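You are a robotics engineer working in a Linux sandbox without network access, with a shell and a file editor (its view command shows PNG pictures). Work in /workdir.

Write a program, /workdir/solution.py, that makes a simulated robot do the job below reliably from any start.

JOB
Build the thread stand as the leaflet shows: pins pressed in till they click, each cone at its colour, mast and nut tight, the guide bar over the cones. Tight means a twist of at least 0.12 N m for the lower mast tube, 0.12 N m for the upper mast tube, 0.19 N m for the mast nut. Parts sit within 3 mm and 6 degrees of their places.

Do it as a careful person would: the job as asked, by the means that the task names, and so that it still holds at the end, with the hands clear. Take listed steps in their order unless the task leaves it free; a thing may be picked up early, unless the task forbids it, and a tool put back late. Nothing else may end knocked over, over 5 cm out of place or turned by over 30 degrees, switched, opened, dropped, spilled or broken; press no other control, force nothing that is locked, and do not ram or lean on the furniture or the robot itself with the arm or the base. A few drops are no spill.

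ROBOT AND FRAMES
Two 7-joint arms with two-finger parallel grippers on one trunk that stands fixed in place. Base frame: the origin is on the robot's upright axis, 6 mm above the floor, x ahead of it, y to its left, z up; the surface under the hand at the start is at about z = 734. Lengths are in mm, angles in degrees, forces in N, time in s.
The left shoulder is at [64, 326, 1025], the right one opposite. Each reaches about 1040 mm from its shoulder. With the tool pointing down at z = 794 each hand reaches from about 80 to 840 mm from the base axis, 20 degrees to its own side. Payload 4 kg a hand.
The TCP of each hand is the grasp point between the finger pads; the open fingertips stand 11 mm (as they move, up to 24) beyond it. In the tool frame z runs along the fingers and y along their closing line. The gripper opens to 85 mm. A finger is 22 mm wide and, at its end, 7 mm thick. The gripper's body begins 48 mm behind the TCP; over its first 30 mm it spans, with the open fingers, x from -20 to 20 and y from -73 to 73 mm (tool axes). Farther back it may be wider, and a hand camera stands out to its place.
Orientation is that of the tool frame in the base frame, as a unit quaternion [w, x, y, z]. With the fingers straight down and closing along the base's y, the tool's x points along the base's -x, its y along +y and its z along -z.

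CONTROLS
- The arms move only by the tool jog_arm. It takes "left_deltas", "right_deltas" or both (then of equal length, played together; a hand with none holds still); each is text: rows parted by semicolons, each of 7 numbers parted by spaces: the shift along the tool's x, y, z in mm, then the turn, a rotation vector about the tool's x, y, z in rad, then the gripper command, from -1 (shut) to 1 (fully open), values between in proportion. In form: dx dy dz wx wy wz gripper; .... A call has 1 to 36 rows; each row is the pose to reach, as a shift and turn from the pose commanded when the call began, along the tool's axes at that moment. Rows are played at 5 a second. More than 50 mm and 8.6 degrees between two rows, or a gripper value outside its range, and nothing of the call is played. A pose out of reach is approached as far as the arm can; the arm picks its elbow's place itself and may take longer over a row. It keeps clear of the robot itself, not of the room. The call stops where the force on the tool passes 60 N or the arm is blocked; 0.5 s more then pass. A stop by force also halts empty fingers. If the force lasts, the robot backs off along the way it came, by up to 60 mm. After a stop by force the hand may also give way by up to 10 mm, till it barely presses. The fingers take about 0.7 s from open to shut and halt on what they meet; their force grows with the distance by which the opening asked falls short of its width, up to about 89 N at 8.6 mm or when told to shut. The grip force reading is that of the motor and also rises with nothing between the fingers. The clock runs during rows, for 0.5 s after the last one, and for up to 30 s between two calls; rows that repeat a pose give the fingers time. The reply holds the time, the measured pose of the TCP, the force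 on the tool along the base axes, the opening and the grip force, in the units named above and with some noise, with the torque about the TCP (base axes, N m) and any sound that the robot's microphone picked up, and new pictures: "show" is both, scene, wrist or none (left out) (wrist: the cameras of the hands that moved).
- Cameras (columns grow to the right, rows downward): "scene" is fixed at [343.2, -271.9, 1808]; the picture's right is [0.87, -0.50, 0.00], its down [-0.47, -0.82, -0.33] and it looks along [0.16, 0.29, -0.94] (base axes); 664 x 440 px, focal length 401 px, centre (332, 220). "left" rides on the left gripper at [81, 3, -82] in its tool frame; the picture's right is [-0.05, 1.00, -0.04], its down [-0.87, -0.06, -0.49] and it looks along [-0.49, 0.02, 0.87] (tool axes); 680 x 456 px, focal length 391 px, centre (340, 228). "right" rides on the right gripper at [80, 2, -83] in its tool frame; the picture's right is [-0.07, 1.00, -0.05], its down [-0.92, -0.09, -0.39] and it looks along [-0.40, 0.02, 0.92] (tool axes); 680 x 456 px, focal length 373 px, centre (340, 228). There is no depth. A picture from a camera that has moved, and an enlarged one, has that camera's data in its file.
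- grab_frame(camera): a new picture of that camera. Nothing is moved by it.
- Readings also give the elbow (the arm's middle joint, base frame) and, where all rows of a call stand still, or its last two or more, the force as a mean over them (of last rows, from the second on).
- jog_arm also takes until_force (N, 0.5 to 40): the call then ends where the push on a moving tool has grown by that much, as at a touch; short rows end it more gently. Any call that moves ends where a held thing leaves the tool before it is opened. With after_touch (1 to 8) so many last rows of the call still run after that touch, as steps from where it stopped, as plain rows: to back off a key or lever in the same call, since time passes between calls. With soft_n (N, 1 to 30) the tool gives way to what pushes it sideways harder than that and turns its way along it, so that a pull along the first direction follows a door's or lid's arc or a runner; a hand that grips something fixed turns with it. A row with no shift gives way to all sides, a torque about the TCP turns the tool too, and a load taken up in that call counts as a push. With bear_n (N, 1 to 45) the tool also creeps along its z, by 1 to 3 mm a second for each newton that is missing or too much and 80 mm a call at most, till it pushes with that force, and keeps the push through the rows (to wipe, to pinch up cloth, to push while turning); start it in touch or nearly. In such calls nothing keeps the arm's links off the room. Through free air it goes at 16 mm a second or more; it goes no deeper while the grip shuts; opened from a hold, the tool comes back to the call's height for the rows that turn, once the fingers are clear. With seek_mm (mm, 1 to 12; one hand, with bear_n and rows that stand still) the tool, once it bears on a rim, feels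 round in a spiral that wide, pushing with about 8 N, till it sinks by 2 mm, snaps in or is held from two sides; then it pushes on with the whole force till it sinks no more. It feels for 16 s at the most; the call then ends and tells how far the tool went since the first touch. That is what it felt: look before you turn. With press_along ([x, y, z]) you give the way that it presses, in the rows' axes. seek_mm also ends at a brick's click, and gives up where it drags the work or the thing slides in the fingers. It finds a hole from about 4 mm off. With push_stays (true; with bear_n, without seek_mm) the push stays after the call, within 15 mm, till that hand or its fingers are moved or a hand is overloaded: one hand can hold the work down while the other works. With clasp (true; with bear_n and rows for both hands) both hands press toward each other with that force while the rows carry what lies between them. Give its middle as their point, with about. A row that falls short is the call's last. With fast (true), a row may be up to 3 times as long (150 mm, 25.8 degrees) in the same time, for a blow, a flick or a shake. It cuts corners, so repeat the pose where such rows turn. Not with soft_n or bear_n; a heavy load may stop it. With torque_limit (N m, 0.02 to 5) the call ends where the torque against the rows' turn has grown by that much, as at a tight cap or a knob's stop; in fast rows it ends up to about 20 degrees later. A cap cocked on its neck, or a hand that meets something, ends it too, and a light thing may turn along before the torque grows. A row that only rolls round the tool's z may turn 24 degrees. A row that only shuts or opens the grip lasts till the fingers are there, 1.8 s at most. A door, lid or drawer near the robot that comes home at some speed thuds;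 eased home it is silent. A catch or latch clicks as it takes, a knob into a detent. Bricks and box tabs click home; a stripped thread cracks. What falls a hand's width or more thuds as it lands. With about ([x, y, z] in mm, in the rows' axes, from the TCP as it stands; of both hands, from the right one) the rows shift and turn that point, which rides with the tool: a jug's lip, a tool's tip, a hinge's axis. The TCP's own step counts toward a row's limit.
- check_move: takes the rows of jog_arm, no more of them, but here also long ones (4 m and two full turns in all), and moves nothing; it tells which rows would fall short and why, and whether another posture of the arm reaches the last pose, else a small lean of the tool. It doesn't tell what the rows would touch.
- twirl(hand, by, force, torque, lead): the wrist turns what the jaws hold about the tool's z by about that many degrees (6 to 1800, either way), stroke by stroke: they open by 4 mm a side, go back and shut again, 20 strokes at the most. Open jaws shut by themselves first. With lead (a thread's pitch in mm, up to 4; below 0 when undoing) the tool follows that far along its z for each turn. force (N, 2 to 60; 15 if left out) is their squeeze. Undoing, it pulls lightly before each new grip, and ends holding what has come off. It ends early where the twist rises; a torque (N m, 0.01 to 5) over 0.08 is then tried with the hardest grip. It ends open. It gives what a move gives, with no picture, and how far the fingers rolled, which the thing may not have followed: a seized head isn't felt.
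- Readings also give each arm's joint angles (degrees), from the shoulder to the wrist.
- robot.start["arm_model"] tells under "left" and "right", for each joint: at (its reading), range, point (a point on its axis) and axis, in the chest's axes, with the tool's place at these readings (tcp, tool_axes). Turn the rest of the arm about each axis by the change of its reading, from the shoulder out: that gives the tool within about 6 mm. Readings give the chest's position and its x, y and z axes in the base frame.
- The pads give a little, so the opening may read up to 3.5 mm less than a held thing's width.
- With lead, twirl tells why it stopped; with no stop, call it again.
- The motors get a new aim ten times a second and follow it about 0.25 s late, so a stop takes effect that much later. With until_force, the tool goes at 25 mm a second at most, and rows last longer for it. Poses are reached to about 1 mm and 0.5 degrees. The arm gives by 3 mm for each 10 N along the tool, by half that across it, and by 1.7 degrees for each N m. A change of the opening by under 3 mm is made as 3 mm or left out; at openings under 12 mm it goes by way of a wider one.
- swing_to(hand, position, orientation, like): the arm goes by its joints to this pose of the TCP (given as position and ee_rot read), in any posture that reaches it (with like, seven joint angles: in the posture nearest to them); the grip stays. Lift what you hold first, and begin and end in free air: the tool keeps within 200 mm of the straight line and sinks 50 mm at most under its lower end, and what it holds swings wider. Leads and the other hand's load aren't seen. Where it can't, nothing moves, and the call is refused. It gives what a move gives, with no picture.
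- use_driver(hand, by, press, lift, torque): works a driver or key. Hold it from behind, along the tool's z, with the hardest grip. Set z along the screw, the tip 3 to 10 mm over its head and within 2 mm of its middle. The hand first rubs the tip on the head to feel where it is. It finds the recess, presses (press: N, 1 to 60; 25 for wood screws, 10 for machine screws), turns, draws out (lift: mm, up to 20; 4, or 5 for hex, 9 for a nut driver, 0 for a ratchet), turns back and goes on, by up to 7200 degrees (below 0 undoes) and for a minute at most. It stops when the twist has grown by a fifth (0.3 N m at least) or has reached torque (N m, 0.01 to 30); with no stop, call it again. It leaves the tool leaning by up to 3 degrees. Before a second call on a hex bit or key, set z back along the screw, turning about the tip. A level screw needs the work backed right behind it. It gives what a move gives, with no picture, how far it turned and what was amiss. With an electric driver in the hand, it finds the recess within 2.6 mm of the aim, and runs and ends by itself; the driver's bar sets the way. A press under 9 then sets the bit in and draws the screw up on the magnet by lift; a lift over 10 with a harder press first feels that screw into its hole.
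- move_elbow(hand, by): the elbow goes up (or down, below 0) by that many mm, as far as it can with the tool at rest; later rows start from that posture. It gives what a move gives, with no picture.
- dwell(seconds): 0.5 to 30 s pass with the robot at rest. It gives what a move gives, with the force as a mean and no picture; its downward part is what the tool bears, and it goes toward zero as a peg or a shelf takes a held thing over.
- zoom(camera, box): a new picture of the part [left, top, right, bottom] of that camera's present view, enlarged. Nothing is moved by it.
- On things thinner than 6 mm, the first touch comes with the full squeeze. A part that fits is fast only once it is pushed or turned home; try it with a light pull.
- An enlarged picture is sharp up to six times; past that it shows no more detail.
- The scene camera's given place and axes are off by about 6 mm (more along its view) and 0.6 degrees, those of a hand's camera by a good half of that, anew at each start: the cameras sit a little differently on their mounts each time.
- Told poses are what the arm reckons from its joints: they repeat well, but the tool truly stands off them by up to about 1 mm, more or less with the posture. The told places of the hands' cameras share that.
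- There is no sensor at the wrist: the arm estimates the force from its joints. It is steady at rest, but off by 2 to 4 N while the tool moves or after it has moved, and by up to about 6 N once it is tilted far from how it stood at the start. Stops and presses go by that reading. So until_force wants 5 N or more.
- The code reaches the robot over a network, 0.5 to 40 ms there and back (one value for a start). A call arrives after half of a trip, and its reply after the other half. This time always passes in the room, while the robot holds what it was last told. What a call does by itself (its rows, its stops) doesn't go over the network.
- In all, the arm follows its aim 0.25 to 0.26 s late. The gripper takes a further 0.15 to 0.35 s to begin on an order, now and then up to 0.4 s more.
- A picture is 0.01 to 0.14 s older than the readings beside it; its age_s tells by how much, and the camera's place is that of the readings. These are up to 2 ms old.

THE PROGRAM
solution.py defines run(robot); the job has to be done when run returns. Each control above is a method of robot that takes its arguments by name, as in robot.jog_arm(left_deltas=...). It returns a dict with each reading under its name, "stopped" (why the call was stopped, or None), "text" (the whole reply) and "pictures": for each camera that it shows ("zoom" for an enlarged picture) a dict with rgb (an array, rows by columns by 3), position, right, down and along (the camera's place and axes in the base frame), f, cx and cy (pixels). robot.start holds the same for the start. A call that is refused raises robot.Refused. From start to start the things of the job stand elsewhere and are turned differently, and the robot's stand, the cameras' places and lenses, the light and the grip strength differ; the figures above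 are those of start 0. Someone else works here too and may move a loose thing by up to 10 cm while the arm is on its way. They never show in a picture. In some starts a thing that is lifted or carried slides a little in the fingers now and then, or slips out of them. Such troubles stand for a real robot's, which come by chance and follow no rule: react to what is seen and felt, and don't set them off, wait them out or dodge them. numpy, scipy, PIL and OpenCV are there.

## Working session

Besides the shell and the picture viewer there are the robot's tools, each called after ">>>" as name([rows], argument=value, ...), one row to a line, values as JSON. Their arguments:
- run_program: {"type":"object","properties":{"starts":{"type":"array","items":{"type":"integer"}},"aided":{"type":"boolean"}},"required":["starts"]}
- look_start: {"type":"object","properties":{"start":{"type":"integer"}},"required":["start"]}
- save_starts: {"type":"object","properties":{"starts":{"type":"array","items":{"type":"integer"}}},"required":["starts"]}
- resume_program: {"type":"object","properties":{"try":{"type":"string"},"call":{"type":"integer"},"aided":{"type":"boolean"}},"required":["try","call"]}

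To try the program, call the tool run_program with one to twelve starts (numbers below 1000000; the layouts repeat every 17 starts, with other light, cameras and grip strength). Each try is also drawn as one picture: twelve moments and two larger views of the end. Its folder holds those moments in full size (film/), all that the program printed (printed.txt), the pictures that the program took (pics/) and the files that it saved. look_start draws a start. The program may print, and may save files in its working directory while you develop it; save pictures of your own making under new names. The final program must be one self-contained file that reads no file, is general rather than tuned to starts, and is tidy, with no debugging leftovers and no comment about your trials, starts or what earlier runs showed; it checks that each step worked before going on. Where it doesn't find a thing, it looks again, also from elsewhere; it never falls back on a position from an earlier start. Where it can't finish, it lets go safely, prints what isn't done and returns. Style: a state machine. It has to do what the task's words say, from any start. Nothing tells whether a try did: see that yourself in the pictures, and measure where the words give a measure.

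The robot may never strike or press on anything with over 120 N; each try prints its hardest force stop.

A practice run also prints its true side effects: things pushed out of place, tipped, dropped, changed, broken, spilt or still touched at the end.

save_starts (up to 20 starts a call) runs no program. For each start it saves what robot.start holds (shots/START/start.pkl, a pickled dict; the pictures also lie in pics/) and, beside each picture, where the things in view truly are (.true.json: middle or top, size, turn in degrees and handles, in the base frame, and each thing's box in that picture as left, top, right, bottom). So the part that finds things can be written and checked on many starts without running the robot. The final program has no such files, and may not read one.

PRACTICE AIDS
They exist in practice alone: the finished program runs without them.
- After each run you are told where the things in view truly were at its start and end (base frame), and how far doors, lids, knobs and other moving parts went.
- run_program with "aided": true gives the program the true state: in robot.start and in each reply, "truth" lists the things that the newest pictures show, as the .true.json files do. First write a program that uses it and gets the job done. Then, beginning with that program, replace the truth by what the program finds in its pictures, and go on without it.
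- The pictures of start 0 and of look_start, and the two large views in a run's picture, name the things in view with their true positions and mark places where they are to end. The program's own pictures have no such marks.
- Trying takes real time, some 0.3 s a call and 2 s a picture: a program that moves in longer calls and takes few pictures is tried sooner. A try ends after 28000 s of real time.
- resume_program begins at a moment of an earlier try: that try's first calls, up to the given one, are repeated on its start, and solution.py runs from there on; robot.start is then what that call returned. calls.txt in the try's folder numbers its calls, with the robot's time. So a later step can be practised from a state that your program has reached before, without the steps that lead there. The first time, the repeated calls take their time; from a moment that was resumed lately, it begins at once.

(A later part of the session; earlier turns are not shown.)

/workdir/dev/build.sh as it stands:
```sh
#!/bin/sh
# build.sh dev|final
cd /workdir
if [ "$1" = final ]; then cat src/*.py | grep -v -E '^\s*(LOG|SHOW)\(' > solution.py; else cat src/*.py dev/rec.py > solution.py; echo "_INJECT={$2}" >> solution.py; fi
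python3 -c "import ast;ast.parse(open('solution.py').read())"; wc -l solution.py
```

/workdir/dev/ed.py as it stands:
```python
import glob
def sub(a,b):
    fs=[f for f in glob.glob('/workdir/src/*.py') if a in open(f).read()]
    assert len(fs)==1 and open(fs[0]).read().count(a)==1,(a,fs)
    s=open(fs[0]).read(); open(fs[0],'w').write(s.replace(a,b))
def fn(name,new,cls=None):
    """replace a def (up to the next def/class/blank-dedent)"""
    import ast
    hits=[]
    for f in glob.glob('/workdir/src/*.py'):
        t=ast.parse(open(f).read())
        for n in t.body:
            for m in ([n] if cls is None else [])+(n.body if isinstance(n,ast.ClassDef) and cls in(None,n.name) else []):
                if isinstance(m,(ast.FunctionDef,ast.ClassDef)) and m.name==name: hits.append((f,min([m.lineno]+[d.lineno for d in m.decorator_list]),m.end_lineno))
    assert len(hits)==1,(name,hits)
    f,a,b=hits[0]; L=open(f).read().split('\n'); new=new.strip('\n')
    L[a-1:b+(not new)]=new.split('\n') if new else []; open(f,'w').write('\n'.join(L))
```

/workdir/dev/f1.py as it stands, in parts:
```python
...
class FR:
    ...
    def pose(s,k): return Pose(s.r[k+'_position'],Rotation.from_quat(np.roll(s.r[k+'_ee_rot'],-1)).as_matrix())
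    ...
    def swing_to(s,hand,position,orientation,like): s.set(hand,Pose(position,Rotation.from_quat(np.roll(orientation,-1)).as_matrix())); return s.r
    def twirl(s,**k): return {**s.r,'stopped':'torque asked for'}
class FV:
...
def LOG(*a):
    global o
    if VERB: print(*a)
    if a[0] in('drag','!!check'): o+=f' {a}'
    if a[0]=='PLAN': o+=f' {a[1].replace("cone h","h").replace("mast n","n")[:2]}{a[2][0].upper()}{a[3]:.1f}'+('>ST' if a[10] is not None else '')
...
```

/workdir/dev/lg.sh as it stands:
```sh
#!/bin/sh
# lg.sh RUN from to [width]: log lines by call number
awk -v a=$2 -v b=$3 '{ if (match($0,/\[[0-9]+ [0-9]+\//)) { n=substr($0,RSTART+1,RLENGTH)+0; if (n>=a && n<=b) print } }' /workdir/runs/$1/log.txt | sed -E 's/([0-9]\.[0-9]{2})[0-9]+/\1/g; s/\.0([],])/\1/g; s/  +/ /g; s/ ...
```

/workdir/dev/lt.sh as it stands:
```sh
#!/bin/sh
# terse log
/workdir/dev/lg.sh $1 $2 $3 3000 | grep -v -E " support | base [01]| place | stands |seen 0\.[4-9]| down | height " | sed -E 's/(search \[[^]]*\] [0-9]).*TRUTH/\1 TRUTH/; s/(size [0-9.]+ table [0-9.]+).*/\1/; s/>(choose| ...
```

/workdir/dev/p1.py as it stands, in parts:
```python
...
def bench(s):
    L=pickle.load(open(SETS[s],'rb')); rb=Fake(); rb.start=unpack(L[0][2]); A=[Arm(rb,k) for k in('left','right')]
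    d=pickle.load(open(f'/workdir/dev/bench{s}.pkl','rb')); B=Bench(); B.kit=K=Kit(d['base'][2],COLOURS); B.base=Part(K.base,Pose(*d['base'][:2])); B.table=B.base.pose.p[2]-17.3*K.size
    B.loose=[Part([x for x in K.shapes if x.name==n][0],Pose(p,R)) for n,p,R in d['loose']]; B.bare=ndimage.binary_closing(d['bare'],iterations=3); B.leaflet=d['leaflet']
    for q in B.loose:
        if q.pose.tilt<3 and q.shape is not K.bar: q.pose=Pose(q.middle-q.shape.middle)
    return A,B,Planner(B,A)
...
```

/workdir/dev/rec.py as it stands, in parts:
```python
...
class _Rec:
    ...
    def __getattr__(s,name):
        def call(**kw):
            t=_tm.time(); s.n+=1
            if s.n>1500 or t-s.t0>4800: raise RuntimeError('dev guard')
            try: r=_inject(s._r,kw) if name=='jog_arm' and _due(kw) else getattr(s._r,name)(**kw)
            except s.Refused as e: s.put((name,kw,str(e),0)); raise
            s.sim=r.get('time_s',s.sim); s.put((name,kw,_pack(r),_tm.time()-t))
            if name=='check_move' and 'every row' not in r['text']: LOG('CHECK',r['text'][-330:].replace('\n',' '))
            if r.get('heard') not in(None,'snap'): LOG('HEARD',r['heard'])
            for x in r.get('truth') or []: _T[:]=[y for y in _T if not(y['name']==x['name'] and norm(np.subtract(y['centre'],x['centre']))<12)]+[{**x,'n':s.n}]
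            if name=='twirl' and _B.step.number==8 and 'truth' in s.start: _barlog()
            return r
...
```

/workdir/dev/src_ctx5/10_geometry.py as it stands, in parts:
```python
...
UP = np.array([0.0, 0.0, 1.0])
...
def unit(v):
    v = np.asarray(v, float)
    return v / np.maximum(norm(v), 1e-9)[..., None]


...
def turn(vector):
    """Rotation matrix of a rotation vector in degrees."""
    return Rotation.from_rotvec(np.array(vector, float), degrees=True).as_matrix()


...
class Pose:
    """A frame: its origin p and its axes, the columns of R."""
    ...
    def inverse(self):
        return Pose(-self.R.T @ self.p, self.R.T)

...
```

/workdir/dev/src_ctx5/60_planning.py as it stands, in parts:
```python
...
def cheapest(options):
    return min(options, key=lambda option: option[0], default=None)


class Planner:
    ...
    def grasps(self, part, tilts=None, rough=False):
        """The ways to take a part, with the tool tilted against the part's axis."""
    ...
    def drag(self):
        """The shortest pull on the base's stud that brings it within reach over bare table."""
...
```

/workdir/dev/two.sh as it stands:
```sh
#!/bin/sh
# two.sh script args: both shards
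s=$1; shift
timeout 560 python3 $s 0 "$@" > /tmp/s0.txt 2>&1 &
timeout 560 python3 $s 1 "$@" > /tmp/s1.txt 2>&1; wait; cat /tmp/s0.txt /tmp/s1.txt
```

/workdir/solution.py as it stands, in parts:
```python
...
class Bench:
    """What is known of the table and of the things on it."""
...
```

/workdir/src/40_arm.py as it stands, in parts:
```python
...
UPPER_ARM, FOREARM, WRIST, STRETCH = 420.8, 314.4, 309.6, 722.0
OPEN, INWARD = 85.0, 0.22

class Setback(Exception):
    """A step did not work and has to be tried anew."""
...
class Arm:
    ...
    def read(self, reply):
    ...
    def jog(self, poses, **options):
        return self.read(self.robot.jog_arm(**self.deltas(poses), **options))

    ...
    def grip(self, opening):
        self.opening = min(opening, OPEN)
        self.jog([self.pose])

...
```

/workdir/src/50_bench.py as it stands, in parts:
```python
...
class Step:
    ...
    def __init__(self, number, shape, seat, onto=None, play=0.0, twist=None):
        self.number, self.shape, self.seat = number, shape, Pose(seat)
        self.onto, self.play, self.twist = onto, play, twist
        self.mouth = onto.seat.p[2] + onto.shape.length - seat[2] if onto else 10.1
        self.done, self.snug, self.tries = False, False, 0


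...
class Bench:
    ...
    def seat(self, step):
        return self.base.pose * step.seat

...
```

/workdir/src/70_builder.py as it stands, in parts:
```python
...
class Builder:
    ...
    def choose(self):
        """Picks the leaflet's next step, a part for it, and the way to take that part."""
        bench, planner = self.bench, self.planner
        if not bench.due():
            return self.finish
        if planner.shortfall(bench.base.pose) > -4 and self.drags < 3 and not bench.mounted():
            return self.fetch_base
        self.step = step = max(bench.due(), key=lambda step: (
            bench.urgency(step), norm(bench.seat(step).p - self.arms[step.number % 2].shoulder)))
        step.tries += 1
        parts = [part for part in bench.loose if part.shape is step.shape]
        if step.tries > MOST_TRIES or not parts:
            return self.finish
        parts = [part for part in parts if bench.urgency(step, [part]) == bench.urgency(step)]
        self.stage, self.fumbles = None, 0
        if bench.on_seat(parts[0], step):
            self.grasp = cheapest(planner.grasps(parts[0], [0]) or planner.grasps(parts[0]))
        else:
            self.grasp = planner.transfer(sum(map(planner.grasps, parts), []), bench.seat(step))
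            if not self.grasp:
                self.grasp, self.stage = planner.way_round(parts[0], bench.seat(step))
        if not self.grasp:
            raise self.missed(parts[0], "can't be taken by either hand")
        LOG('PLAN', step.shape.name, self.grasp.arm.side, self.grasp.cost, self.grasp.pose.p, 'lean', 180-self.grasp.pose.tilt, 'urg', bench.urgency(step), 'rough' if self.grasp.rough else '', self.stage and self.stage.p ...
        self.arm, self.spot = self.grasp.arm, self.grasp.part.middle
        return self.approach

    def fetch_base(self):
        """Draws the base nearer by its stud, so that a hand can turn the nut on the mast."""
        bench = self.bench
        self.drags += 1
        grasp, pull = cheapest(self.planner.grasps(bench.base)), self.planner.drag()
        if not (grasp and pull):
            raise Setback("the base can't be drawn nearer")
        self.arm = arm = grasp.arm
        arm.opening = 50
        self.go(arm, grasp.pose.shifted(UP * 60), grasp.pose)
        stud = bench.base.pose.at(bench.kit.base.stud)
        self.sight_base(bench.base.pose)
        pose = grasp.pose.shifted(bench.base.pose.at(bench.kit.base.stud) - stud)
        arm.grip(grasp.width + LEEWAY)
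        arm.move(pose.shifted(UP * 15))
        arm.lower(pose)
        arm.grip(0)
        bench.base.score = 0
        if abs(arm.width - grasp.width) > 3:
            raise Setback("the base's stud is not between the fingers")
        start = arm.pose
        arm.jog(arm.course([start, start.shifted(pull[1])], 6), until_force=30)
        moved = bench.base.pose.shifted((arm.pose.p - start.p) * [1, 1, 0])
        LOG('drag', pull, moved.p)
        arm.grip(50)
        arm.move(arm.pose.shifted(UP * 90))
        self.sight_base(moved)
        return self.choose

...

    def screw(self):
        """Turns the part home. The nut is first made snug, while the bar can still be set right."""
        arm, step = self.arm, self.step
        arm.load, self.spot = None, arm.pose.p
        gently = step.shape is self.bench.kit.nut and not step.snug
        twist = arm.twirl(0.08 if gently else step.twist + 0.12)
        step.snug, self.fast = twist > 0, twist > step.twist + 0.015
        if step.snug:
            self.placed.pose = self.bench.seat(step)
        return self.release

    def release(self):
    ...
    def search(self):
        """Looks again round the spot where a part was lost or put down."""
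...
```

>>> run_program(starts=[130,140,124,129], aided=true)

```text
start 130: the program ran to its end; ended at 538 s after 316 calls; force stops 0; side effects: none; picture: runs/023_start130/film.png
truly, at the start (base frame, mm): thread stand base middle [714.0, 53.0, 745.0], turned -10.0 degrees; cone holder middle [580.0, 492.0, 756.0], turned 65.0 degrees; red thread cone middle [611.0, -244.0, 781.0], turned -53.0 degrees; cone holder middle [547.0, 372.0, 756.0], turned -146.0 degrees; yellow thread cone middle [806.0, -228.0, 781.0], turned -88.0 degrees; cone holder middle [725.0, 274.0, 752.0], turned -74.0 degrees; green thread cone middle [755.0, -403.0, 773.0], turned -122.0 degrees; cone holder middle [499.0, 292.0, 756.0], turned 121.0 degrees; blue thread cone middle [660.0, -293.0, 781.0], turned 92.0 degrees; thread guide bar middle [661.0, 406.0, 747.0], turned 75.0 degrees; spool pin middle [595.0, 450.0, 779.0], turned 147.0 degrees; spool pin middle [591.0, 413.0, 779.0], turned -6.0 degrees; spool pin middle [587.0, 377.0, 779.0], turned -107.0 degrees; spool pin middle [584.0, 340.0, 779.0], turned -171.0 degrees; lower mast tube middle [688.0, -145.0, 792.0], turned -158.0 degrees; upper mast tube middle [781.0, -118.0, 799.0], turned 129.0 degrees
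truly, at the end (base frame, mm): thread stand base middle [649.0, 41.0, 745.0], turned 2.0 degrees; cone holder middle [580.0, 492.0, 756.0], turned 65.0 degrees; red thread cone middle [611.0, -244.0, 781.0], turned -53.0 degrees; cone holder middle [547.0, 372.0, 756.0], turned -146.0 degrees; yellow thread cone middle [806.0, -228.0, 781.0], turned -88.0 degrees; cone holder middle [725.0, 274.0, 752.0], turned -74.0 degrees; green thread cone middle [755.0, -403.0, 773.0], turned -122.0 degrees; cone holder middle [499.0, 292.0, 756.0], turned 121.0 degrees; blue thread cone middle [660.0, -293.0, 781.0], turned 92.0 degrees; thread guide bar middle [661.0, 406.0, 747.0], turned 75.0 degrees; spool pin middle [595.0, 450.0, 779.0], turned 147.0 degrees; spool pin middle [591.0, 413.0, 779.0], turned -6.0 degrees; spool pin middle [587.0, 377.0, 779.0], turned -107.0 degrees; spool pin middle [584.0, 340.0, 779.0], turned -171.0 degrees; lower mast tube middle [647.0, 75.0, 800.0], turned 116.0 degrees; upper mast tube middle [781.0, -118.0, 799.0], turned 129.0 degrees
[316] Not done: pin, pin, pin, pin, cone holder, cone holder, cone holder, cone holder, red cone, yellow cone, green

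start 140: the program ran to its end; ended at 477 s after 282 calls; force stops 0; side effects: none; picture: runs/023_start140/film.png
truly, at the start (base frame, mm): thread stand base middle [513.0, -94.0, 753.0], turned 158.0 degrees; cone holder middle [454.0, 382.0, 763.0], turned -98.0 degrees; red thread cone middle [565.0, -333.0, 790.0], turned -71.0 degrees; cone holder middle [425.0, 297.0, 763.0], turned -20.0 degrees; yellow thread cone middle [353.0, -301.0, 781.0], turned 33.0 degrees; cone holder middle [446.0, 247.0, 763.0], turned -51.0 degrees; green thread cone middle [564.0, -442.0, 790.0], turned -5.0 degrees; cone holder middle [438.0, 134.0, 763.0], turned 94.0 degrees; blue thread cone middle [470.0, -524.0, 781.0], turned -19.0 degrees; thread guide bar middle [600.0, 274.0, 755.0], turned 114.0 degrees; spool pin middle [514.0, 331.0, 787.0], turned -43.0 degrees; spool pin middle [520.0, 294.0, 787.0], turned 39.0 degrees; spool pin middle [499.0, 271.0, 785.0], turned 81.0 degrees; spool pin middle [506.0, 203.0, 785.0], turned 38.0 degrees; lower mast tube middle [543.0, -245.0, 800.0], turned 13.0 degrees; upper mast tube middle [606.0, -276.0, 808.0], turned 146.0 degrees
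truly, at the end (base frame, mm): thread stand base middle [513.0, -94.0, 753.0], turned 158.0 degrees; cone holder middle [454.0, 382.0, 763.0], turned -98.0 degrees; red thread cone middle [565.0, -333.0, 790.0], turned -71.0 degrees; cone holder middle [425.0, 297.0, 763.0], turned -20.0 degrees; yellow thread cone middle [353.0, -301.0, 781.0], turned 33.0 degrees; cone holder middle [446.0, 247.0, 763.0], turned -51.0 degrees; green thread cone middle [564.0, -442.0, 790.0], turned -5.0 degrees; cone holder middle [438.0, 134.0, 763.0], turned 94.0 degrees; blue thread cone middle [470.0, -524.0, 781.0], turned -19.0 degrees; thread guide bar middle [600.0, 274.0, 755.0], turned 114.0 degrees; spool pin middle [514.0, 331.0, 787.0], turned -43.0 degrees; spool pin middle [520.0, 294.0, 787.0], turned 39.0 degrees; spool pin middle [499.0, 271.0, 785.0], turned 81.0 degrees; spool pin middle [506.0, 203.0, 785.0], turned 38.0 degrees; lower mast tube middle [501.0, -126.0, 808.0], turned -163.0 degrees; upper mast tube middle [606.0, -276.0, 808.0], turned 146.0 degrees
[282] Not done: pin, pin, pin, pin, cone holder, cone holder, cone holder, cone holder, red cone, yellow cone, green

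start 124: the program ran to its end; ended at 448 s after 293 calls; force stops 0; side effects: none; picture: runs/023_start124/film.png
truly, at the start (base frame, mm): thread stand base middle [498.0, 18.0, 745.0], turned -10.0 degrees; cone holder middle [400.0, 408.0, 756.0], turned -59.0 degrees; red thread cone middle [566.0, -402.0, 783.0], turned -78.0 degrees; cone holder middle [441.0, 331.0, 756.0], turned -103.0 degrees; yellow thread cone middle [481.0, -332.0, 783.0], turned 127.0 degrees; cone holder middle [422.0, 280.0, 756.0], turned 59.0 degrees; green thread cone middle [668.0, -520.0, 763.0], turned -64.0 degrees; cone holder middle [419.0, 195.0, 756.0], turned 131.0 degrees; blue thread cone middle [454.0, -525.0, 774.0], turned 16.0 degrees; thread guide bar middle [585.0, 257.0, 747.0], turned 101.0 degrees; spool pin middle [499.0, 368.0, 781.0], turned -5.0 degrees; spool pin middle [495.0, 329.0, 781.0], turned 155.0 degrees; spool pin middle [491.0, 290.0, 781.0], turned 99.0 degrees; spool pin middle [488.0, 252.0, 781.0], turned -95.0 degrees; lower mast tube middle [498.0, -273.0, 794.0], turned 41.0 degrees; upper mast tube middle [603.0, -290.0, 802.0], turned 18.0 degrees
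truly, at the end (base frame, mm): thread stand base middle [498.0, 18.0, 745.0], turned -10.0 degrees; cone holder middle [400.0, 408.0, 756.0], turned -59.0 degrees; red thread cone middle [566.0, -402.0, 783.0], turned -78.0 degrees; cone holder middle [441.0, 331.0, 756.0], turned -103.0 degrees; yellow thread cone middle [481.0, -332.0, 783.0], turned 127.0 degrees; cone holder middle [422.0, 280.0, 756.0], turned 59.0 degrees; green thread cone middle [668.0, -520.0, 763.0], turned -64.0 degrees; cone holder middle [419.0, 195.0, 756.0], turned 131.0 degrees; blue thread cone middle [454.0, -525.0, 774.0], turned 16.0 degrees; thread guide bar middle [585.0, 257.0, 747.0], turned 101.0 degrees; spool pin middle [499.0, 368.0, 781.0], turned -5.0 degrees; spool pin middle [495.0, 329.0, 781.0], turned 155.0 degrees; spool pin middle [491.0, 290.0, 781.0], turned 99.0 degrees; spool pin middle [488.0, 252.0, 781.0], turned -95.0 degrees; lower mast tube middle [503.0, 53.0, 803.0], turned -101.0 degrees; upper mast tube middle [603.0, -290.0, 802.0], turned 18.0 degrees
[293] Not done: pin, pin, pin, pin, cone holder, cone holder, cone holder, cone holder, red cone, yellow cone, green

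start 129: the program ran to its end; ended at 547 s after 374 calls; force stops 0; side effects: none; picture: runs/023_start129/film.png
truly, at the start (base frame, mm): thread stand base middle [717.0, 16.0, 751.0], turned 84.0 degrees; cone holder middle [550.0, 472.0, 762.0], turned -120.0 degrees; red thread cone middle [708.0, -316.0, 788.0], turned -50.0 degrees; cone holder middle [582.0, 393.0, 762.0], turned -64.0 degrees; yellow thread cone middle [487.0, -297.0, 779.0], turned 41.0 degrees; cone holder middle [578.0, 307.0, 762.0], turned -146.0 degrees; green thread cone middle [653.0, -466.0, 779.0], turned 1.0 degrees; cone holder middle [556.0, 238.0, 753.0], turned -162.0 degrees; blue thread cone middle [631.0, -359.0, 788.0], turned -74.0 degrees; thread guide bar middle [755.0, 342.0, 753.0], turned 83.0 degrees; spool pin middle [662.0, 423.0, 785.0], turned 61.0 degrees; spool pin middle [668.0, 386.0, 785.0], turned -147.0 degrees; spool pin middle [673.0, 350.0, 785.0], turned 9.0 degrees; spool pin middle [689.0, 287.0, 783.0], turned -109.0 degrees; lower mast tube middle [668.0, -227.0, 798.0], turned -76.0 degrees; upper mast tube middle [730.0, -228.0, 806.0], turned -118.0 degrees
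truly, at the end (base frame, mm): thread stand base middle [683.0, 31.0, 751.0], turned 79.0 degrees; cone holder middle [550.0, 472.0, 762.0], turned -120.0 degrees; red thread cone middle [708.0, -316.0, 788.0], turned -50.0 degrees; cone holder middle [582.0, 393.0, 762.0], turned -64.0 degrees; yellow thread cone middle [487.0, -297.0, 779.0], turned 41.0 degrees; cone holder middle [578.0, 307.0, 762.0], turned -146.0 degrees; green thread cone middle [653.0, -466.0, 779.0], turned 1.0 degrees; cone holder middle [556.0, 238.0, 753.0], turned -162.0 degrees; blue thread cone middle [631.0, -359.0, 788.0], turned -74.0 degrees; thread guide bar middle [755.0, 342.0, 753.0], turned 83.0 degrees; spool pin middle [662.0, 423.0, 785.0], turned 61.0 degrees; spool pin middle [668.0, 386.0, 785.0], turned -147.0 degrees; spool pin middle [673.0, 350.0, 785.0], turned 9.0 degrees; spool pin middle [689.0, 287.0, 783.0], turned -109.0 degrees; lower mast tube middle [650.0, 37.0, 806.0], turned 128.0 degrees; upper mast tube middle [730.0, -228.0, 806.0], turned -118.0 degrees
[139] Setback: the base is not where it was
[162] Setback: the base is not where it was
[374] Not done: pin, pin, pin, pin, cone holder, cone holder, cone holder, cone holder, red cone, yellow cone, green
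```

```bash
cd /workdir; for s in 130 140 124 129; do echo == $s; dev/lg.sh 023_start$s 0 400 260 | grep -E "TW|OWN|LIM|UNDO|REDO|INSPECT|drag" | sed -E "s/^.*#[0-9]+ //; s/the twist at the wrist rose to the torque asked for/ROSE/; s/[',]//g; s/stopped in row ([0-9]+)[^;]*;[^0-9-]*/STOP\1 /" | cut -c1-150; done
```

```text
== 130
INSPECT pin [594.9 450.5 779.2] 0.38 -> 0.67 0.74 [-0. -0.1 0.7] 0
INSPECT pin [587.8 376.7 779.2] 0.38 -> 0.69 0.75 [-0.2 0.1 0.7] 0
INSPECT pin [591.3 413.5 779.4] 0.37 -> 0.70 0.75 [0. 0.1 0.2] 0
drag (80 array([-78.8 -13.9 0. ])) [637.8 42.4 749.1]
TW 900 30 0.14 900.00 6 None [83]
TW 300 30 0.14 300.00 3 None [143]
TW 150 30 0.14 22.00 2 ROSE [118]
OWN [4 4 roll 15 8 17 17 36 31 still 32 28 open 25 24 free 34 27 back 22 20] [116] -53.70
OWN [30 25 roll 43 39 37 33 27 18 still 17 14 open 12 11 free 12 3 back 10 4] [116] -53.80
OWN [17 16 roll 7 24 17 22 17 19 still 17 18 open 7 8 free 14 19 back 21 29] [116] -53.70
LIM 0.08 5.50 STOP7 -6 [117]
LIM 0.12 1.18 STOP3 -6 [116]
LIM 0.16 2.10 STOP3 11 [116]
LIM 0.20 5.23 STOP7 -6 [117]
LIM 0.25 6.10 STOP8 -2 [117]
TW 300 15 0.14 2.00 2 ROSE [119]
TW 300 30 0.14 271.00 4 ROSE [117]
TW 300 60 0.14 2.00 2 ROSE [118]
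UNDO [22 (19 120.0) (15 123.0) (9 126.0) (9 129.0) (1 132.0) (9 135.0) (4 138.0) (15 141.0)] -7
REDO [-3 (4 138.0) (10 135.0) (12 132.0) (3 129.0) (1 127.0) (-1 124.0) (-4 121.0) (2 118.0) (17 116.0) (22 116.0) (22 116.0) (20 116.0)] 4
== 140
INSPECT pin [513.9 330.8 787.4] 0.40 -> 0.73 0.78 [ 0.6 0. -0.6] 0
INSPECT pin [498.8 271.3 785.7] 0.35 -> 0.65 0.75 [ 0.7 -0.4 0.1] 0
TW 900 30 0.14 870.00 6 None [-119]
TW 300 30 0.14 300.00 3 None [-59]
TW 150 30 0.14 93.00 3 ROSE [-159]
OWN [9 12 roll 33 8 37 49 31 17 still 17 12 open -4 -4 free -7 11 back 32 28] [-163] -70.10
OWN [20 16 roll 37 39 51 44 27 36 still 32 31 open 11 12 free 23 25 back 19 6] [-163] -69.70
OWN [8 3 roll 35 41 35 25 23 20 still 18 11 open 18 18 free 11 18 back 18 1] [-163] -70.50
LIM 0.08 0.40 STOP2 -5 [-163]
LIM 0.12 0.36 STOP2 -11 [-163]
LIM 0.16 0.81 STOP3 -8 [-163]
LIM 0.20 0.54 STOP3 -4 [-163]
LIM 0.25 17.24 STOP19 -12 [-163]
TW 300 15 0.14 1.00 2 ROSE [-159]
TW 300 30 0.14 2.00 2 ROSE [-160]
TW 300 60 0.14 1.00 2 ROSE [-159]
UNDO [30 (18 -159.0) (2 -157.0) (17 -155.0) (8 -152.0) (15 -149.0) (14 -147.0) (22 -144.0) (8 -140.0)] 11
REDO [8 (16 -143.0) (14 -146.0) (4 -149.0) (28 -152.0) (21 -155.0) (31 -157.0) (22 -160.0) (26 -163.0) (20 -163.0) (31 -163.0) (36 -163.0) (31 -163.0)
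== 124
INSPECT pin [495. 329.4 780.9] 0.40 -> 0.72 0.78 [ 0. -0.3 -0.2] 0
INSPECT pin [491.4 290.4 780.8] 0.40 -> 0.71 0.77 [ 0. -0.2 -0.1] 0
INSPECT pin [498.6 368.5 780.8] 0.39 -> 0.67 0.73 [ 0.2 -0.1 0.4] 0
TW 900 30 0.14 830.00 6 None [-38]
TW 300 30 0.14 61.00 3 ROSE [-100]
OWN [-10 -15 roll 14 18 15 13 14 9 still 5 2 open -9 -9 free -5 -9 back -11 -4] [-101] -96.20
OWN [-12 -15 roll 4 9 8 14 5 9 still 8 7 open -5 -7 free -15 -16 back -11 -1] [-101] -95.40
OWN [-5 -5 roll 18 11 6 9 13 12 still 11 7 open -7 -7 free -10 -8 back 1 -1] [-101] -95.90
LIM 0.08 0.39 STOP2 -4 [-100]
LIM 0.12 1.23 STOP3 -2 [-101]
LIM 0.16 0.63 STOP3 -5 [-100]
LIM 0.20 1.45 STOP3 -3 [-101]
LIM 0.25 2.32 STOP4 -4 [-101]
TW 300 15 0.14 1.00 2 ROSE [-99]
TW 300 30 0.14 2.00 2 ROSE [-99]
TW 300 60 0.14 2.00 2 ROSE [-100]
UNDO [-5 (-17 -97.0) (-10 -94.0) (-8 -91.0) (-7 -88.0) (-10 -85.0) (-9 -82.0) (-6 -79.0) (-6 -76.0)] -5
REDO [-6 (0 -79.0) (6 -82.0) (2 -85.0) (-4 -88.0) (6 -91.0) (13 -94.0) (7 -97.0) (12 -100.0) (26 -101.0) (29 -101.0) (22 -101.0) (13 -101.0)] 3
== 129
INSPECT pin [661.6 423.2 785.2] 0.40 -> 0.68 0.74 [ 0.2 -0.2 0.7] 0
INSPECT pin [688.4 287.6 783.8] 0.39 -> 0.67 0.75 [ 0.1 -0.3 0.4] 0
INSPECT pin [672.9 349.5 785.5] 0.39 -> 0.66 0.72 [ 0.3 -0.4 0.3] 0
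INSPECT pin [667.2 386.5 785.3] 0.38 -> 0.64 0.67 [ 0. -0.7 0.8] 0
drag (62.64 array([-52. 30. 0.])) [682.4 36.5 754.9]
drag (50 array([-38.3 32.1 0. ])) [672.4 47. 754.7]
drag (35 array([-22.5 26.8 0. ])) [679. 41.9 755.3]
TW 900 30 0.14 900.00 6 None [164]
TW 300 30 0.14 37.00 2 ROSE [129]
OWN [-12 -4 roll 0 5 7 5 16 1 still -1 -2 open -8 -8 free -8 -15 back -4 -13] [128] -52.00
OWN [-8 -15 roll 3 5 5 -8 1 9 still 5 3 open -10 -11 free -13 2 back -9 2] [128] -52.10
OWN [-10 -9 roll -8 -3 5 1 -7 10 still 7 7 open -4 -5 free -17 -25 back -13 -5] [128] -52.40
LIM 0.08 0.44 STOP2 -7 [129]
LIM 0.12 6.16 STOP8 -2 [128]
LIM 0.16 3.33 STOP5 -8 [129]
LIM 0.20 6.05 STOP7 0 [128]
LIM 0.25 3.46 STOP5 -3 [128]
TW 300 15 0.14 2.00 2 ROSE [130]
TW 300 30 0.14 2.00 2 ROSE [131]
TW 300 60 0.14 2.00 2 ROSE [131]
UNDO [-5 (-25 134.0) (-18 137.0) (-14 140.0) (-21 143.0) (-7 146.0) (1 149.0) (-20 152.0) (-4 155.0)] -7
REDO [-6 (-7 152.0) (3 149.0) (3 146.0) (0 143.0) (-11 140.0) (2 137.0) (-4 134.0) (2 131.0) (-14 128.0) (2 128.0) (3 128.0) (-4 128.0)] -16
```

```bash
cd /workdir && python3 - <<'E'
exec(open('dev/ed.py').read())
fn('twirl','''
    def run_down(self, way):
        """Spins a part down its thread, by that many mm at most. Tells if it was felt to seat."""
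        left = 360 * way / PITCH
        for _ in range(10):
            reply = self.read(self.robot.twirl(hand=self.side, by=float(np.clip(left, 150, 1800)),
                                               force=30, torque=0.14, lead=PITCH))
            LOG('twirl', reply.get('fingers rolled'), reply.get('strokes'), reply['stopped'], self.pose.p)
            self.opening, rolled = self.width, abs(reply.get("fingers rolled", 0))
            left -= rolled
            if reply["stopped"] and not re.search("torque asked for|too hard", reply["stopped"]):
                raise Setback(f"the {self.side} arm {reply['stopped']}")
            if reply["stopped"] and rolled < 25 or left < 0:
                return bool(reply["stopped"])
        return False

    def tighten(self):
        """Turns on slowly with the hardest grip, till the twist is ample or the pads slide."""
        self.grip(0)
        for _ in range(3):
            poses = [self.pose * Pose(R=turn(UP * angle)) for angle in np.linspace(0.4, 10, 25)]
            reply = self.jog(poses, torque_limit=AMPLE_TWIST)
            LOG('tighten', (self.pose.inverse() * poses[0]).angle, reply[self.side+'_moment'], reply['stopped'], self.joints[6])
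            if reply["stopped"]:
                return
''',cls='Arm')
sub("OPEN, INWARD = 85.0, 0.22","OPEN, INWARD, PITCH, AMPLE_TWIST = 85.0, 0.22, 1.25, 0.5")
fn('screw','''
    def screw(self):
        """Turns the part home and makes it tight."""
        arm, step = self.arm, self.step
        way = max(0, self.placed.pose.p[2] - self.bench.seat(step).p[2]) + 2.5
        arm.load, self.spot = None, arm.pose.p
        self.fast = arm.run_down(way) or step.screwed
        arm.tighten()
        self.placed.pose, step.screwed = self.bench.seat(step), True
        return self.release
''')
sub("self.done, self.snug, self.tries = False, False, 0","self.done, self.screwed, self.tries = False, False, 0")
sub('''        grasp, pull = cheapest(self.planner.grasps(bench.base)), self.planner.drag()
        if not (grasp and pull):
            raise Setback("the base can't be drawn nearer")''','''        grasps, pull = self.planner.grasps(bench.base), self.planner.drag()
        if not (grasps and pull):
            raise Setback("the base can't be drawn nearer")
        grasp = min(grasps, key=lambda grasp: grasp.cost - 4 * abs(grasp.pose.R[:, 1] @ unit(pull[1])))''')
sub("self.drags < 3 and","self.drags < 6 and")
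s=open('dev/f1.py').read().replace("'stopped':'torque asked for'}","'stopped':'torque asked for','fingers rolled':2}"); open('dev/f1.py','w').write(s)
E
dev/two.sh dev/mc.py 420 | cut -c1-150
```

```text
seed 10 L30 mast nut on=True loc=[-54.  13.  13.] tilt 90 az 158 reach 566: FAIL grasps=0 3s
seed 48 L20 cone holder on=True loc=[ 39. -50.  13.] tilt 110 az 129 reach 696: FAIL grasps=0 1s
seed 118 L24 mast nut on=True loc=[-26.  42.   7.] tilt 180 az -20 reach 655: FAIL grasps=0 4s
seed 124 L32 upper mast tube on=True loc=[-69.  33.   8.] tilt 93 az -151 reach 569: FAIL grasps=0 3s
seed 130 L29 cone holder on=True loc=[-34.  13.  13.] tilt 110 az 99 reach 586: FAIL grasps=0 1s
seed 174 L23 mast nut on=True loc=[-67.  14.  13.] tilt 90 az -95 reach 490: FAIL grasps=0 4s
tube 22 ok 0.95 stages 0.36 t 4.4 max 12
nut 14 ok 0.79 stages 0.64 t 6.9 max 21
cone 15 ok 1.00 stages 0.33 t 5.1 max 16
holder 14 ok 0.86 stages 1.29 t 6.1 max 14
bar 11 ok 1.00 stages 0.00 t 0.1 max 0
pin 19 ok 1.00 stages 0.42 t 3.2 max 10
seed 41 L28 mast nut on=True loc=[54. 12.  7.] tilt 180 az 44 reach 695: FAIL grasps=0 4s
seed 131 L25 yellow cone on=False loc=[-166.   27.    5.] tilt 97 az 61 reach 515: FAIL grasps=0 2s
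pin 11 ok 1.00 stages 0.55 t 3.9 max 10
bar 8 ok 1.00 stages 0.00 t 0.1 max 0
cone 24 ok 0.96 stages 0.50 t 7.0 max 16
holder 14 ok 1.00 stages 1.50 t 6.7 max 11
tube 9 ok 1.00 stages 0.56 t 4.9 max 10
nut 10 ok 0.90 stages 0.90 t 8.1 max 18
```

```bash
cd /workdir && cat > dev/x2.py <<'E'

# data collection: skip steps that fail
MOST_SURVEYS=2
def _due2(s):
    st=[x for x in s.kit.steps if not x.done and x.tries<6+(x.number>5)*2 and not(x.tries and _state[0]=='choose' and not any(p.shape is x.shape for p in s.loose) and not setattr(x,'tries',9))]
    return [x for x in st if x.number==st[0].number]
Bench.due=_due2
E
sed -i 's/t-s.t0>4800/t-s.t0>5700/' dev/rec.py; sed -i "s/if name=='twirl' and _B.step.number==8 and 'truth' in s.start: _barlog()/pass/" dev/rec.py
timeout 200 python3 dev/f1.py 0 28 28 | tail -3 | cut -c1-250; dev/build.sh dev "5:0.75,6:1,7:1,8:1"; cat dev/x2.py >> solution.py
```

```text
The thread stand is built.
28: ('drag', (65, array([-61.08,  22.23,   0.  ])), array([653.2 ,  75.62, 748.89])) piL1.6 piL0.9 piL0.7 piL0.7 loR2.2 loL0.8 hoL0.7 hoL1.3 hoL0.2 hoL1.1 blR1.4 grR0.7 yeR1.0 reR0.2 upR2.0 upL1.4 guL0.9 nuR2.7 nuL1.5 sim 548s real 21s
2031 solution.py
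```

>>> run_program(starts=[137,138,149,150], aided=true)

```text
start 137: the program ran to its end; ended at 1555 s after 771 calls; force stops 0; side effects: none; picture: runs/024_start137/film.png
truly, at the start (base frame, mm): thread stand base middle [598.0, -135.0, 744.0], turned 152.0 degrees; cone holder middle [551.0, 313.0, 746.0], turned 12.0 degrees; red thread cone middle [463.0, -417.0, 781.0], turned -178.0 degrees; cone holder middle [615.0, 228.0, 755.0], turned -105.0 degrees; yellow thread cone middle [560.0, -464.0, 781.0], turned -56.0 degrees; cone holder middle [564.0, 199.0, 755.0], turned -29.0 degrees; green thread cone middle [515.0, -523.0, 781.0], turned 177.0 degrees; cone holder middle [503.0, 124.0, 752.0], turned -40.0 degrees; blue thread cone middle [559.0, -626.0, 773.0], turned -60.0 degrees; thread guide bar middle [716.0, 109.0, 747.0], turned -134.0 degrees; spool pin middle [695.0, 221.0, 779.0], turned 158.0 degrees; spool pin middle [676.0, 189.0, 779.0], turned -31.0 degrees; spool pin middle [657.0, 156.0, 779.0], turned -31.0 degrees; spool pin middle [638.0, 124.0, 779.0], turned -31.0 degrees; lower mast tube middle [587.0, -379.0, 791.0], turned -50.0 degrees; upper mast tube middle [521.0, -325.0, 799.0], turned -139.0 degrees
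truly, at the end (base frame, mm): thread stand base middle [598.0, -135.0, 744.0], turned 152.0 degrees; red thread cone middle [690.0, -164.0, 796.0], turned -8.0 degrees; yellow thread cone middle [634.0, -133.0, 796.0], turned 15.0 degrees; green thread cone middle [580.0, -107.0, 796.0], turned -165.0 degrees; blue thread cone middle [525.0, -75.0, 796.0], turned -157.0 degrees; thread guide bar middle [593.0, -144.0, 944.0], turned 153.0 degrees; lower mast tube middle [582.0, -165.0, 800.0], turned 121.0 degrees; upper mast tube middle [582.0, -165.0, 902.0], turned -100.0 degrees; mast nut middle [582.0, -165.0, 959.0], turned -32.0 degrees; spool pin board middle [679.0, 165.0, 742.0], turned -121.0 degrees; thread cone board middle [501.0, -419.0, 740.0], turned -108.0 degrees
truly, parts that move: drawer box left outer wall turns from 90 (shut) to 0 (open) degrees: 0 at the start, 0 to 0 on the way, 0 at the end; drawer box left wall top turns from 90 (shut) to 0 (open) degrees: 0 at the start, 0 to 0 on the way, 0 at the end; drawer box left inner wall turns from 90 (shut) to 0 (open) degrees: 0 at the start, 0 to 0 on the way, 0 at the end
[185] Setback: the right arm stopped in row 5 (right hand): the held thing left the tool; the commanded pose is now 
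[295] Setback: the right arm INJECTED DROP of the red cone
[356] Setback: the right arm INJECTED DROP of the green cone
[427] Setback: the right arm INJECTED DROP of the blue cone
[557] Setback: the left arm INJECTED DROP of the upper mast tube
[627] Setback: the left arm INJECTED DROP of the guide bar
[670] Setback: the right arm INJECTED DROP of the mast nut
[765] The thread stand is built.

start 138: the program ran to its end; ended at 1955 s after 1072 calls; force stops 0; side effects: stand upper was dropped, not set down; stand cone3 was dropped, not set down; stand cone2 was dropped, not set down; stand cone1 was dropped, not set down; picture: runs/024_start138/film.png
truly, at the start (base frame, mm): thread stand base middle [634.0, -195.0, 752.0], turned 69.0 degrees; cone holder middle [623.0, 221.0, 763.0], turned -108.0 degrees; red thread cone middle [450.0, -564.0, 790.0], turned 93.0 degrees; cone holder middle [625.0, 139.0, 763.0], turned 70.0 degrees; yellow thread cone middle [469.0, -484.0, 790.0], turned -5.0 degrees; cone holder middle [639.0, 63.0, 763.0], turned 103.0 degrees; green thread cone middle [609.0, -711.0, 760.0], turned 164.0 degrees; cone holder middle [626.0, 2.0, 763.0], turned -77.0 degrees; blue thread cone middle [678.0, -495.0, 790.0], turned 57.0 degrees; thread guide bar middle [782.0, 113.0, 755.0], turned -101.0 degrees; spool pin middle [691.0, 179.0, 788.0], turned 3.0 degrees; spool pin middle [693.0, 140.0, 788.0], turned 166.0 degrees; spool pin middle [696.0, 101.0, 788.0], turned 7.0 degrees; spool pin middle [691.0, 35.0, 786.0], turned -147.0 degrees; lower mast tube middle [631.0, -432.0, 801.0], turned -13.0 degrees; upper mast tube middle [572.0, -406.0, 809.0], turned 145.0 degrees
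truly, at the end (base frame, mm): thread stand base middle [634.0, -195.0, 752.0], turned 69.0 degrees; red thread cone middle [615.0, -291.0, 806.0], turned -1.0 degrees; yellow thread cone middle [639.0, -231.0, 806.0], turned 18.0 degrees; green thread cone middle [664.0, -171.0, 806.0], turned -115.0 degrees; cone holder middle [616.0, -291.0, 774.0], turned -68.0 degrees; blue thread cone middle [686.0, -112.0, 806.0], turned -178.0 degrees; thread guide bar middle [625.0, -191.0, 959.0], turned 69.0 degrees; lower mast tube middle [602.0, -182.0, 810.0], turned 148.0 degrees; upper mast tube middle [602.0, -182.0, 915.0], turned -77.0 degrees; mast nut middle [602.0, -182.0, 974.0], turned -165.0 degrees; thread cone board middle [551.0, -494.0, 747.0], turned -100.0 degrees
[84] Setback: the right arm stopped in row 12 (right hand): the held thing left the tool; the commanded pose is now
[120] Setback: the base is not where it was
[178] Setback: the left arm stopped in row 1 (left hand): the held thing left the tool; the commanded pose is now th
[243] Setback: the pin is not where it was
[365] Setback: the pin is not between the fingers
[408] Setback: the left arm stopped in row 17 (left hand): the held thing left the tool; the commanded pose is now t
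[448] Setback: the right arm stopped in row 4 (right hand): the held thing left the tool; the commanded pose is now 
[673] Setback: the right arm INJECTED DROP of the blue cone
[746] Setback: the right arm INJECTED DROP of the green cone
[817] Setback: the right arm INJECTED DROP of the yellow cone
[847] Setback: the right arm stopped in row 7 (right hand): the held thing left the tool; the commanded pose is now 
[884] Setback: the right arm INJECTED DROP of the upper mast tube
[929] Setback: the left arm INJECTED DROP of the guide bar
[984] Setback: the right arm stopped in row 5 (right hand): the held thing left the tool; the commanded pose is now 
[1025] Setback: the right arm INJECTED DROP of the mast nut
[1066] The thread stand is built.

start 149: the program ran to its end; ended at 1867 s after 1137 calls; force stops 0; side effects: none; picture: runs/024_start149/film.png
truly, at the start (base frame, mm): thread stand base middle [596.0, 44.0, 756.0], turned 26.0 degrees; cone holder middle [353.0, 549.0, 762.0], turned -5.0 degrees; red thread cone middle [751.0, -166.0, 793.0], turned 67.0 degrees; cone holder middle [397.0, 429.0, 766.0], turned -171.0 degrees; yellow thread cone middle [512.0, -256.0, 784.0], turned 35.0 degrees; cone holder middle [441.0, 365.0, 766.0], turned 57.0 degrees; green thread cone middle [686.0, -251.0, 793.0], turned -169.0 degrees; cone holder middle [421.0, 303.0, 766.0], turned -158.0 degrees; blue thread cone middle [643.0, -399.0, 764.0], turned -138.0 degrees; thread guide bar middle [573.0, 459.0, 758.0], turned -41.0 degrees; spool pin middle [441.0, 515.0, 788.0], turned 24.0 degrees; spool pin middle [465.0, 453.0, 790.0], turned 20.0 degrees; spool pin middle [478.0, 417.0, 790.0], turned -169.0 degrees; spool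 pin middle [492.0, 382.0, 790.0], turned -52.0 degrees; lower mast tube middle [641.0, -111.0, 803.0], turned 51.0 degrees; upper mast tube middle [713.0, -97.0, 811.0], turned 75.0 degrees
truly, at the end (base frame, mm): thread stand base middle [507.0, 206.0, 760.0], turned 104.0 degrees; red thread cone middle [545.0, 116.0, 809.0], turned 127.0 degrees; yellow thread cone middle [530.0, 177.0, 811.0], turned -4.0 degrees; green thread cone middle [515.0, 238.0, 814.0], turned -54.0 degrees; blue thread cone middle [498.0, 297.0, 816.0], turned -2.0 degrees; thread guide bar middle [499.0, 197.0, 961.0], turned 105.0 degrees; lower mast tube middle [474.0, 196.0, 816.0], turned -129.0 degrees; upper mast tube middle [475.0, 192.0, 919.0], turned -150.0 degrees; mast nut middle [476.0, 190.0, 976.0], turned 23.0 degrees; spool pin board middle [485.0, 440.0, 753.0], turned -70.0 degrees; thread cone board middle [669.0, -190.0, 751.0], turned -78.0 degrees
[363] Setback: the right arm INJECTED DROP of the green cone
[433] Setback: the right arm INJECTED DROP of the yellow cone
[477] Setback: the red cone is not where it was
[496] Setback: the right arm INJECTED DROP of the red cone
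[526] Setback: the right arm INJECTED DROP of the upper mast tube
[683] Setback: the left arm INJECTED DROP of the guide bar
[724] Setback: the left arm INJECTED DROP of the mast nut
[793] Setback: the mast nut is not on its seat
[851] Setback: the base is not where it was
[871] Setback: the base is not found
[888] Setback: the base is not found
[1131] Not done: mast nut.

start 150: the program crashed; ended at 1794 s after 1504 calls; force stops 0; side effects: stand cone2 was dropped, not set down; picture: runs/024_start150/film.png
truly, at the start (base frame, mm): thread stand base middle [639.0, -21.0, 762.0], turned 0.0 degrees; cone holder middle [757.0, 428.0, 773.0], turned 166.0 degrees; red thread cone middle [618.0, -390.0, 800.0], turned -67.0 degrees; cone holder middle [625.0, 384.0, 773.0], turned 88.0 degrees; yellow thread cone middle [498.0, -333.0, 800.0], turned -52.0 degrees; cone holder middle [644.0, 300.0, 773.0], turned 149.0 degrees; green thread cone middle [589.0, -504.0, 792.0], turned -138.0 degrees; cone holder middle [653.0, 225.0, 773.0], turned -111.0 degrees; blue thread cone middle [461.0, -418.0, 800.0], turned -23.0 degrees; thread guide bar middle [780.0, 324.0, 764.0], turned 88.0 degrees; spool pin middle [731.0, 374.0, 796.0], turned -76.0 degrees; spool pin middle [704.0, 350.0, 798.0], turned 80.0 degrees; spool pin middle [699.0, 311.0, 798.0], turned 124.0 degrees; spool pin middle [694.0, 272.0, 798.0], turned -7.0 degrees; lower mast tube middle [658.0, -247.0, 811.0], turned 1.0 degrees; upper mast tube middle [591.0, -203.0, 820.0], turned -84.0 degrees
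truly, at the end (base frame, mm): thread stand base middle [620.0, -1.0, 762.0], turned 5.0 degrees; red thread cone middle [525.0, -27.0, 816.0], turned -33.0 degrees; cone holder middle [589.0, -21.0, 785.0], turned -31.0 degrees; yellow thread cone middle [588.0, -19.0, 816.0], turned -34.0 degrees; cone holder middle [654.0, -16.0, 785.0], turned -175.0 degrees; green thread cone middle [656.0, -16.0, 816.0], turned -176.0 degrees; blue thread cone middle [720.0, -10.0, 816.0], turned 72.0 degrees; thread guide bar middle [582.0, 117.0, 755.0], turned 150.0 degrees; spool pin middle [589.0, -21.0, 794.0], turned 89.0 degrees; spool pin middle [654.0, -16.0, 794.0], turned -52.0 degrees; lower mast tube middle [617.0, 34.0, 820.0], turned 96.0 degrees; upper mast tube middle [631.0, 3.0, 774.0], turned -12.0 degrees; mast nut middle [509.0, -252.0, 765.0], turned 98.0 degrees; spool pin board middle [716.0, 328.0, 759.0], turned -97.0 degrees; thread cone board middle [582.0, -318.0, 757.0], turned -93.0 degrees
[353] Setback: the right arm INJECTED DROP of the green cone
[402] Setback: the right arm INJECTED DROP of the yellow cone
[473] Setback: the right arm INJECTED DROP of the upper mast tube
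[501] Setback: the upper mast tube can't be taken by either hand
[513] Setback: the upper mast tube can't be taken by either hand
[753] Setback: the left arm INJECTED DROP of the guide bar
[776] Setback: the base is not where it was
[817] Setback: the base is not where it was
Traceback (most recent call last):
  File "solution.py", line 2030, in run
    _B=Builder(_R); _B.run()
                    ~~~~~~^^
  File "solution.py", line 1463, in run
    state = state()
  File "solution.py", line 1929, in search
    views = self.look_round(spot)
  File "solution.py", line 1531, in look_round
    views += self.look_from(arm, [(target, azimuth(target - arm.shoulder) + spin, 27, 310)
             ~~~~~~~~~~~~~~^^^^^^^^^^^^^^^^^^^^^^^^^^^^^^^^^^^^^^^^^^^^^^^^^^^^^^^^^^^^^^^
  File "solution.py", line 1521, in look_from
    views.append(arm.snap(sight[0], extent))
                 ~~~~~~~~^^^^^^^^^^^^^^^^^^
  File "solution.py", line 884, in snap
    return View(self, self.robot.grab_frame(camera=self.side)["pictures"][self.side])
                      ~~~~~~~~~~~~~~~~~~~~~^^^^^^^^^^^^^^^^^^
  File "solution.py", line 1970, in call
    if s.n>1500 or t-s.t0>5700: raise RuntimeError('dev guard')
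                                ^^^^^^^^^^^^^^^^^^^^^^^^^^^^^^^
RuntimeError: dev guard
```

```bash
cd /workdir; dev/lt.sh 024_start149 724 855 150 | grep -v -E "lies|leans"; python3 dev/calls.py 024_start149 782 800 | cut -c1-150
```

```text
#724 !! Setback: the left arm INJECTED DROP of the mast nut
#741 search [ 589. -112.4 763.1] 4 TRUTH []
>inspect #741 PLAN mast nut right 2.89 [ 553.3 -169.4 776.4] lean 18.00 urg 0 None
#746 width 26.00 25.62 [-4.6 -0.9 29.9]
#750 held 0.46 0.46 [0.6 0.3 0.1] 1.41 off [ -1.5 -10.3 25.7] 26.00
#756 VERIFY mast nut 0.52 [ 0.2 -0.5 1.7] 0.15 -50.06 False
>check_bar #758 BAR 0.43 -0.14 3.41 [ 1. -0. -0.1]
#758 PLAN mast nut left 0.44 [581.2 74.8 994.8] lean 0.27 urg 2 None
#766 width 26.00 25.62 [-0.6 0.2 27.3]
>screw #767 twirl 970.00 6 None [580.4 75.3 991.4]
#768 twirl 305.00 3 None [581.4 74.9 990. ]
#770 tighten 9.81 [-0.09, -0.21, -0.05] None 126.30
#771 tighten 9.48 [0.03, -0.37, -0.06] None 135.30
#772 tighten 9.46 [0.11, -0.76, -0.08] None 144.40
#776 VERIFY mast nut 0.31 [-0.6 -0.2 -2. ] 0.24 -0.01 False
>check_bar #778 BAR 0.51 -0.11 0.60 [ 0.2 0. -2.2]
#778 PLAN mast nut left 0.23 [580.2 74.8 991.1] lean 0.26 urg 2 None
#783 width 26.40 25.62 [ 0.4 0.1 26.9]
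>screw #784 twirl 545.00 6 the twist at the wrist rose to the torque asked for [580.7 74.7 989.4]
#785 twirl 2.00 2 the twist at the wrist rose to the torque asked for [580.7 74.8 989.5]
#787 tighten 8.88 [-0.03, -0.18, 0.27] None 28.60
#788 tighten 9.08 [-0.05, -0.38, 0.47] None 37.00
#789 tighten 9.51 [-0.17, -0.11, 0.67] None 46.10
#793 VERIFY mast nut 0.48 [-0.1 -1.1 -3.9] 0.16 -0.06 True
#793 !! Setback: the mast nut is not on its seat
#805 search [580.7 75.3 763.1] 4 TRUTH []
>inspect #827 INSPECT mast nut [692.4 87.4 772.8] 0.41 -> 0.55 0.37 [-0.5 -2. -0. ] 90
#842 INSPECT mast nut [581.6 74. 976.6] 0.36 -> 0.68 0.70 [-0.2 0.8 -8.5] 1
#842 PLAN mast nut left 0.28 [581.4 74.8 988.3] lean 0.00 urg 1 None
#847 width 26.00 25.62 [ 0.5 -0.3 26.4]
#851 !! Setback: the base is not where it was
782 jog_a l 14 {'until_force': 8} t1443 p 581.6 73.0 990.5 | j 18 41 -19 58 13 82 53 | F -4 1 -2 | w 36.4  
783 jog_a l 1  t1444 p 581.6 72.9 990.9 | j 18 41 -19 58 13 82 53 | F -4 1 -1 | w 26.4  
784 twirl l 1 {'by': 720.0, 'force': 30, 'torque': 0.14, 'lead': 1.25} t1500 p 581.1 73.9 988.8 | j 23 40 -8 60 6 80 14 | F -2 -1 -2 | w 39.6 the twis
785 twirl l 1 {'by': 175.0, 'force': 30, 'torque': 0.14, 'lead': 1.25} t1512 p 581.1 74.0 988.9 | j 22 40 -9 60 6 80 20 | F -2 -0 1 | w 38.4 the twist
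786 jog_a l 1  t1514 p 581.1 74.0 988.9 | j 22 40 -9 60 6 80 20 | F -2 -0 1 | w 25.7  
787 jog_a l 25 {'torque_limit': 0.5} t1520 p 581.3 74.2 988.9 | j 21 40 -11 60 8 80 29 | F -1 -1 -2 | w 25.7  
788 jog_a l 25 {'torque_limit': 0.5} t1527 p 581.0 74.3 988.9 | j 20 40 -13 60 9 81 37 | F -3 -1 -2 | w 25.7  
789 jog_a l 25 {'torque_limit': 0.5} t1533 p 581.1 74.5 988.8 | j 19 40 -16 60 11 80 46 | F 1 1 -3 | w 26.0  
790 jog_a l 1  t1535 p 581.1 74.4 988.9 | j 19 40 -16 60 11 80 48 | F -2 -0 -3 | w 36.7  
791 jog_a l 5 {'fast': False} t1536 p 580.9 74.0 1029.6 | j 19 40 -16 54 10 87 48 | F -4 1 -2 | w 36.7  
792 grab_frame l
793 zoom r
795 jog_a l 8 {'fast': True} t1538 p 514.4 21.1 1030.5 | j 21 36 -32 65 24 83 106 | F -2 -2 -2 | w 85.2  
796 grab_frame l
798 jog_a l 9 {'fast': True} t1541 p 617.1 35.1 1038.7 | j 23 49 -14 33 10 97 40 | F -3 0 -0 | w 85.2  
799 grab_frame l
```

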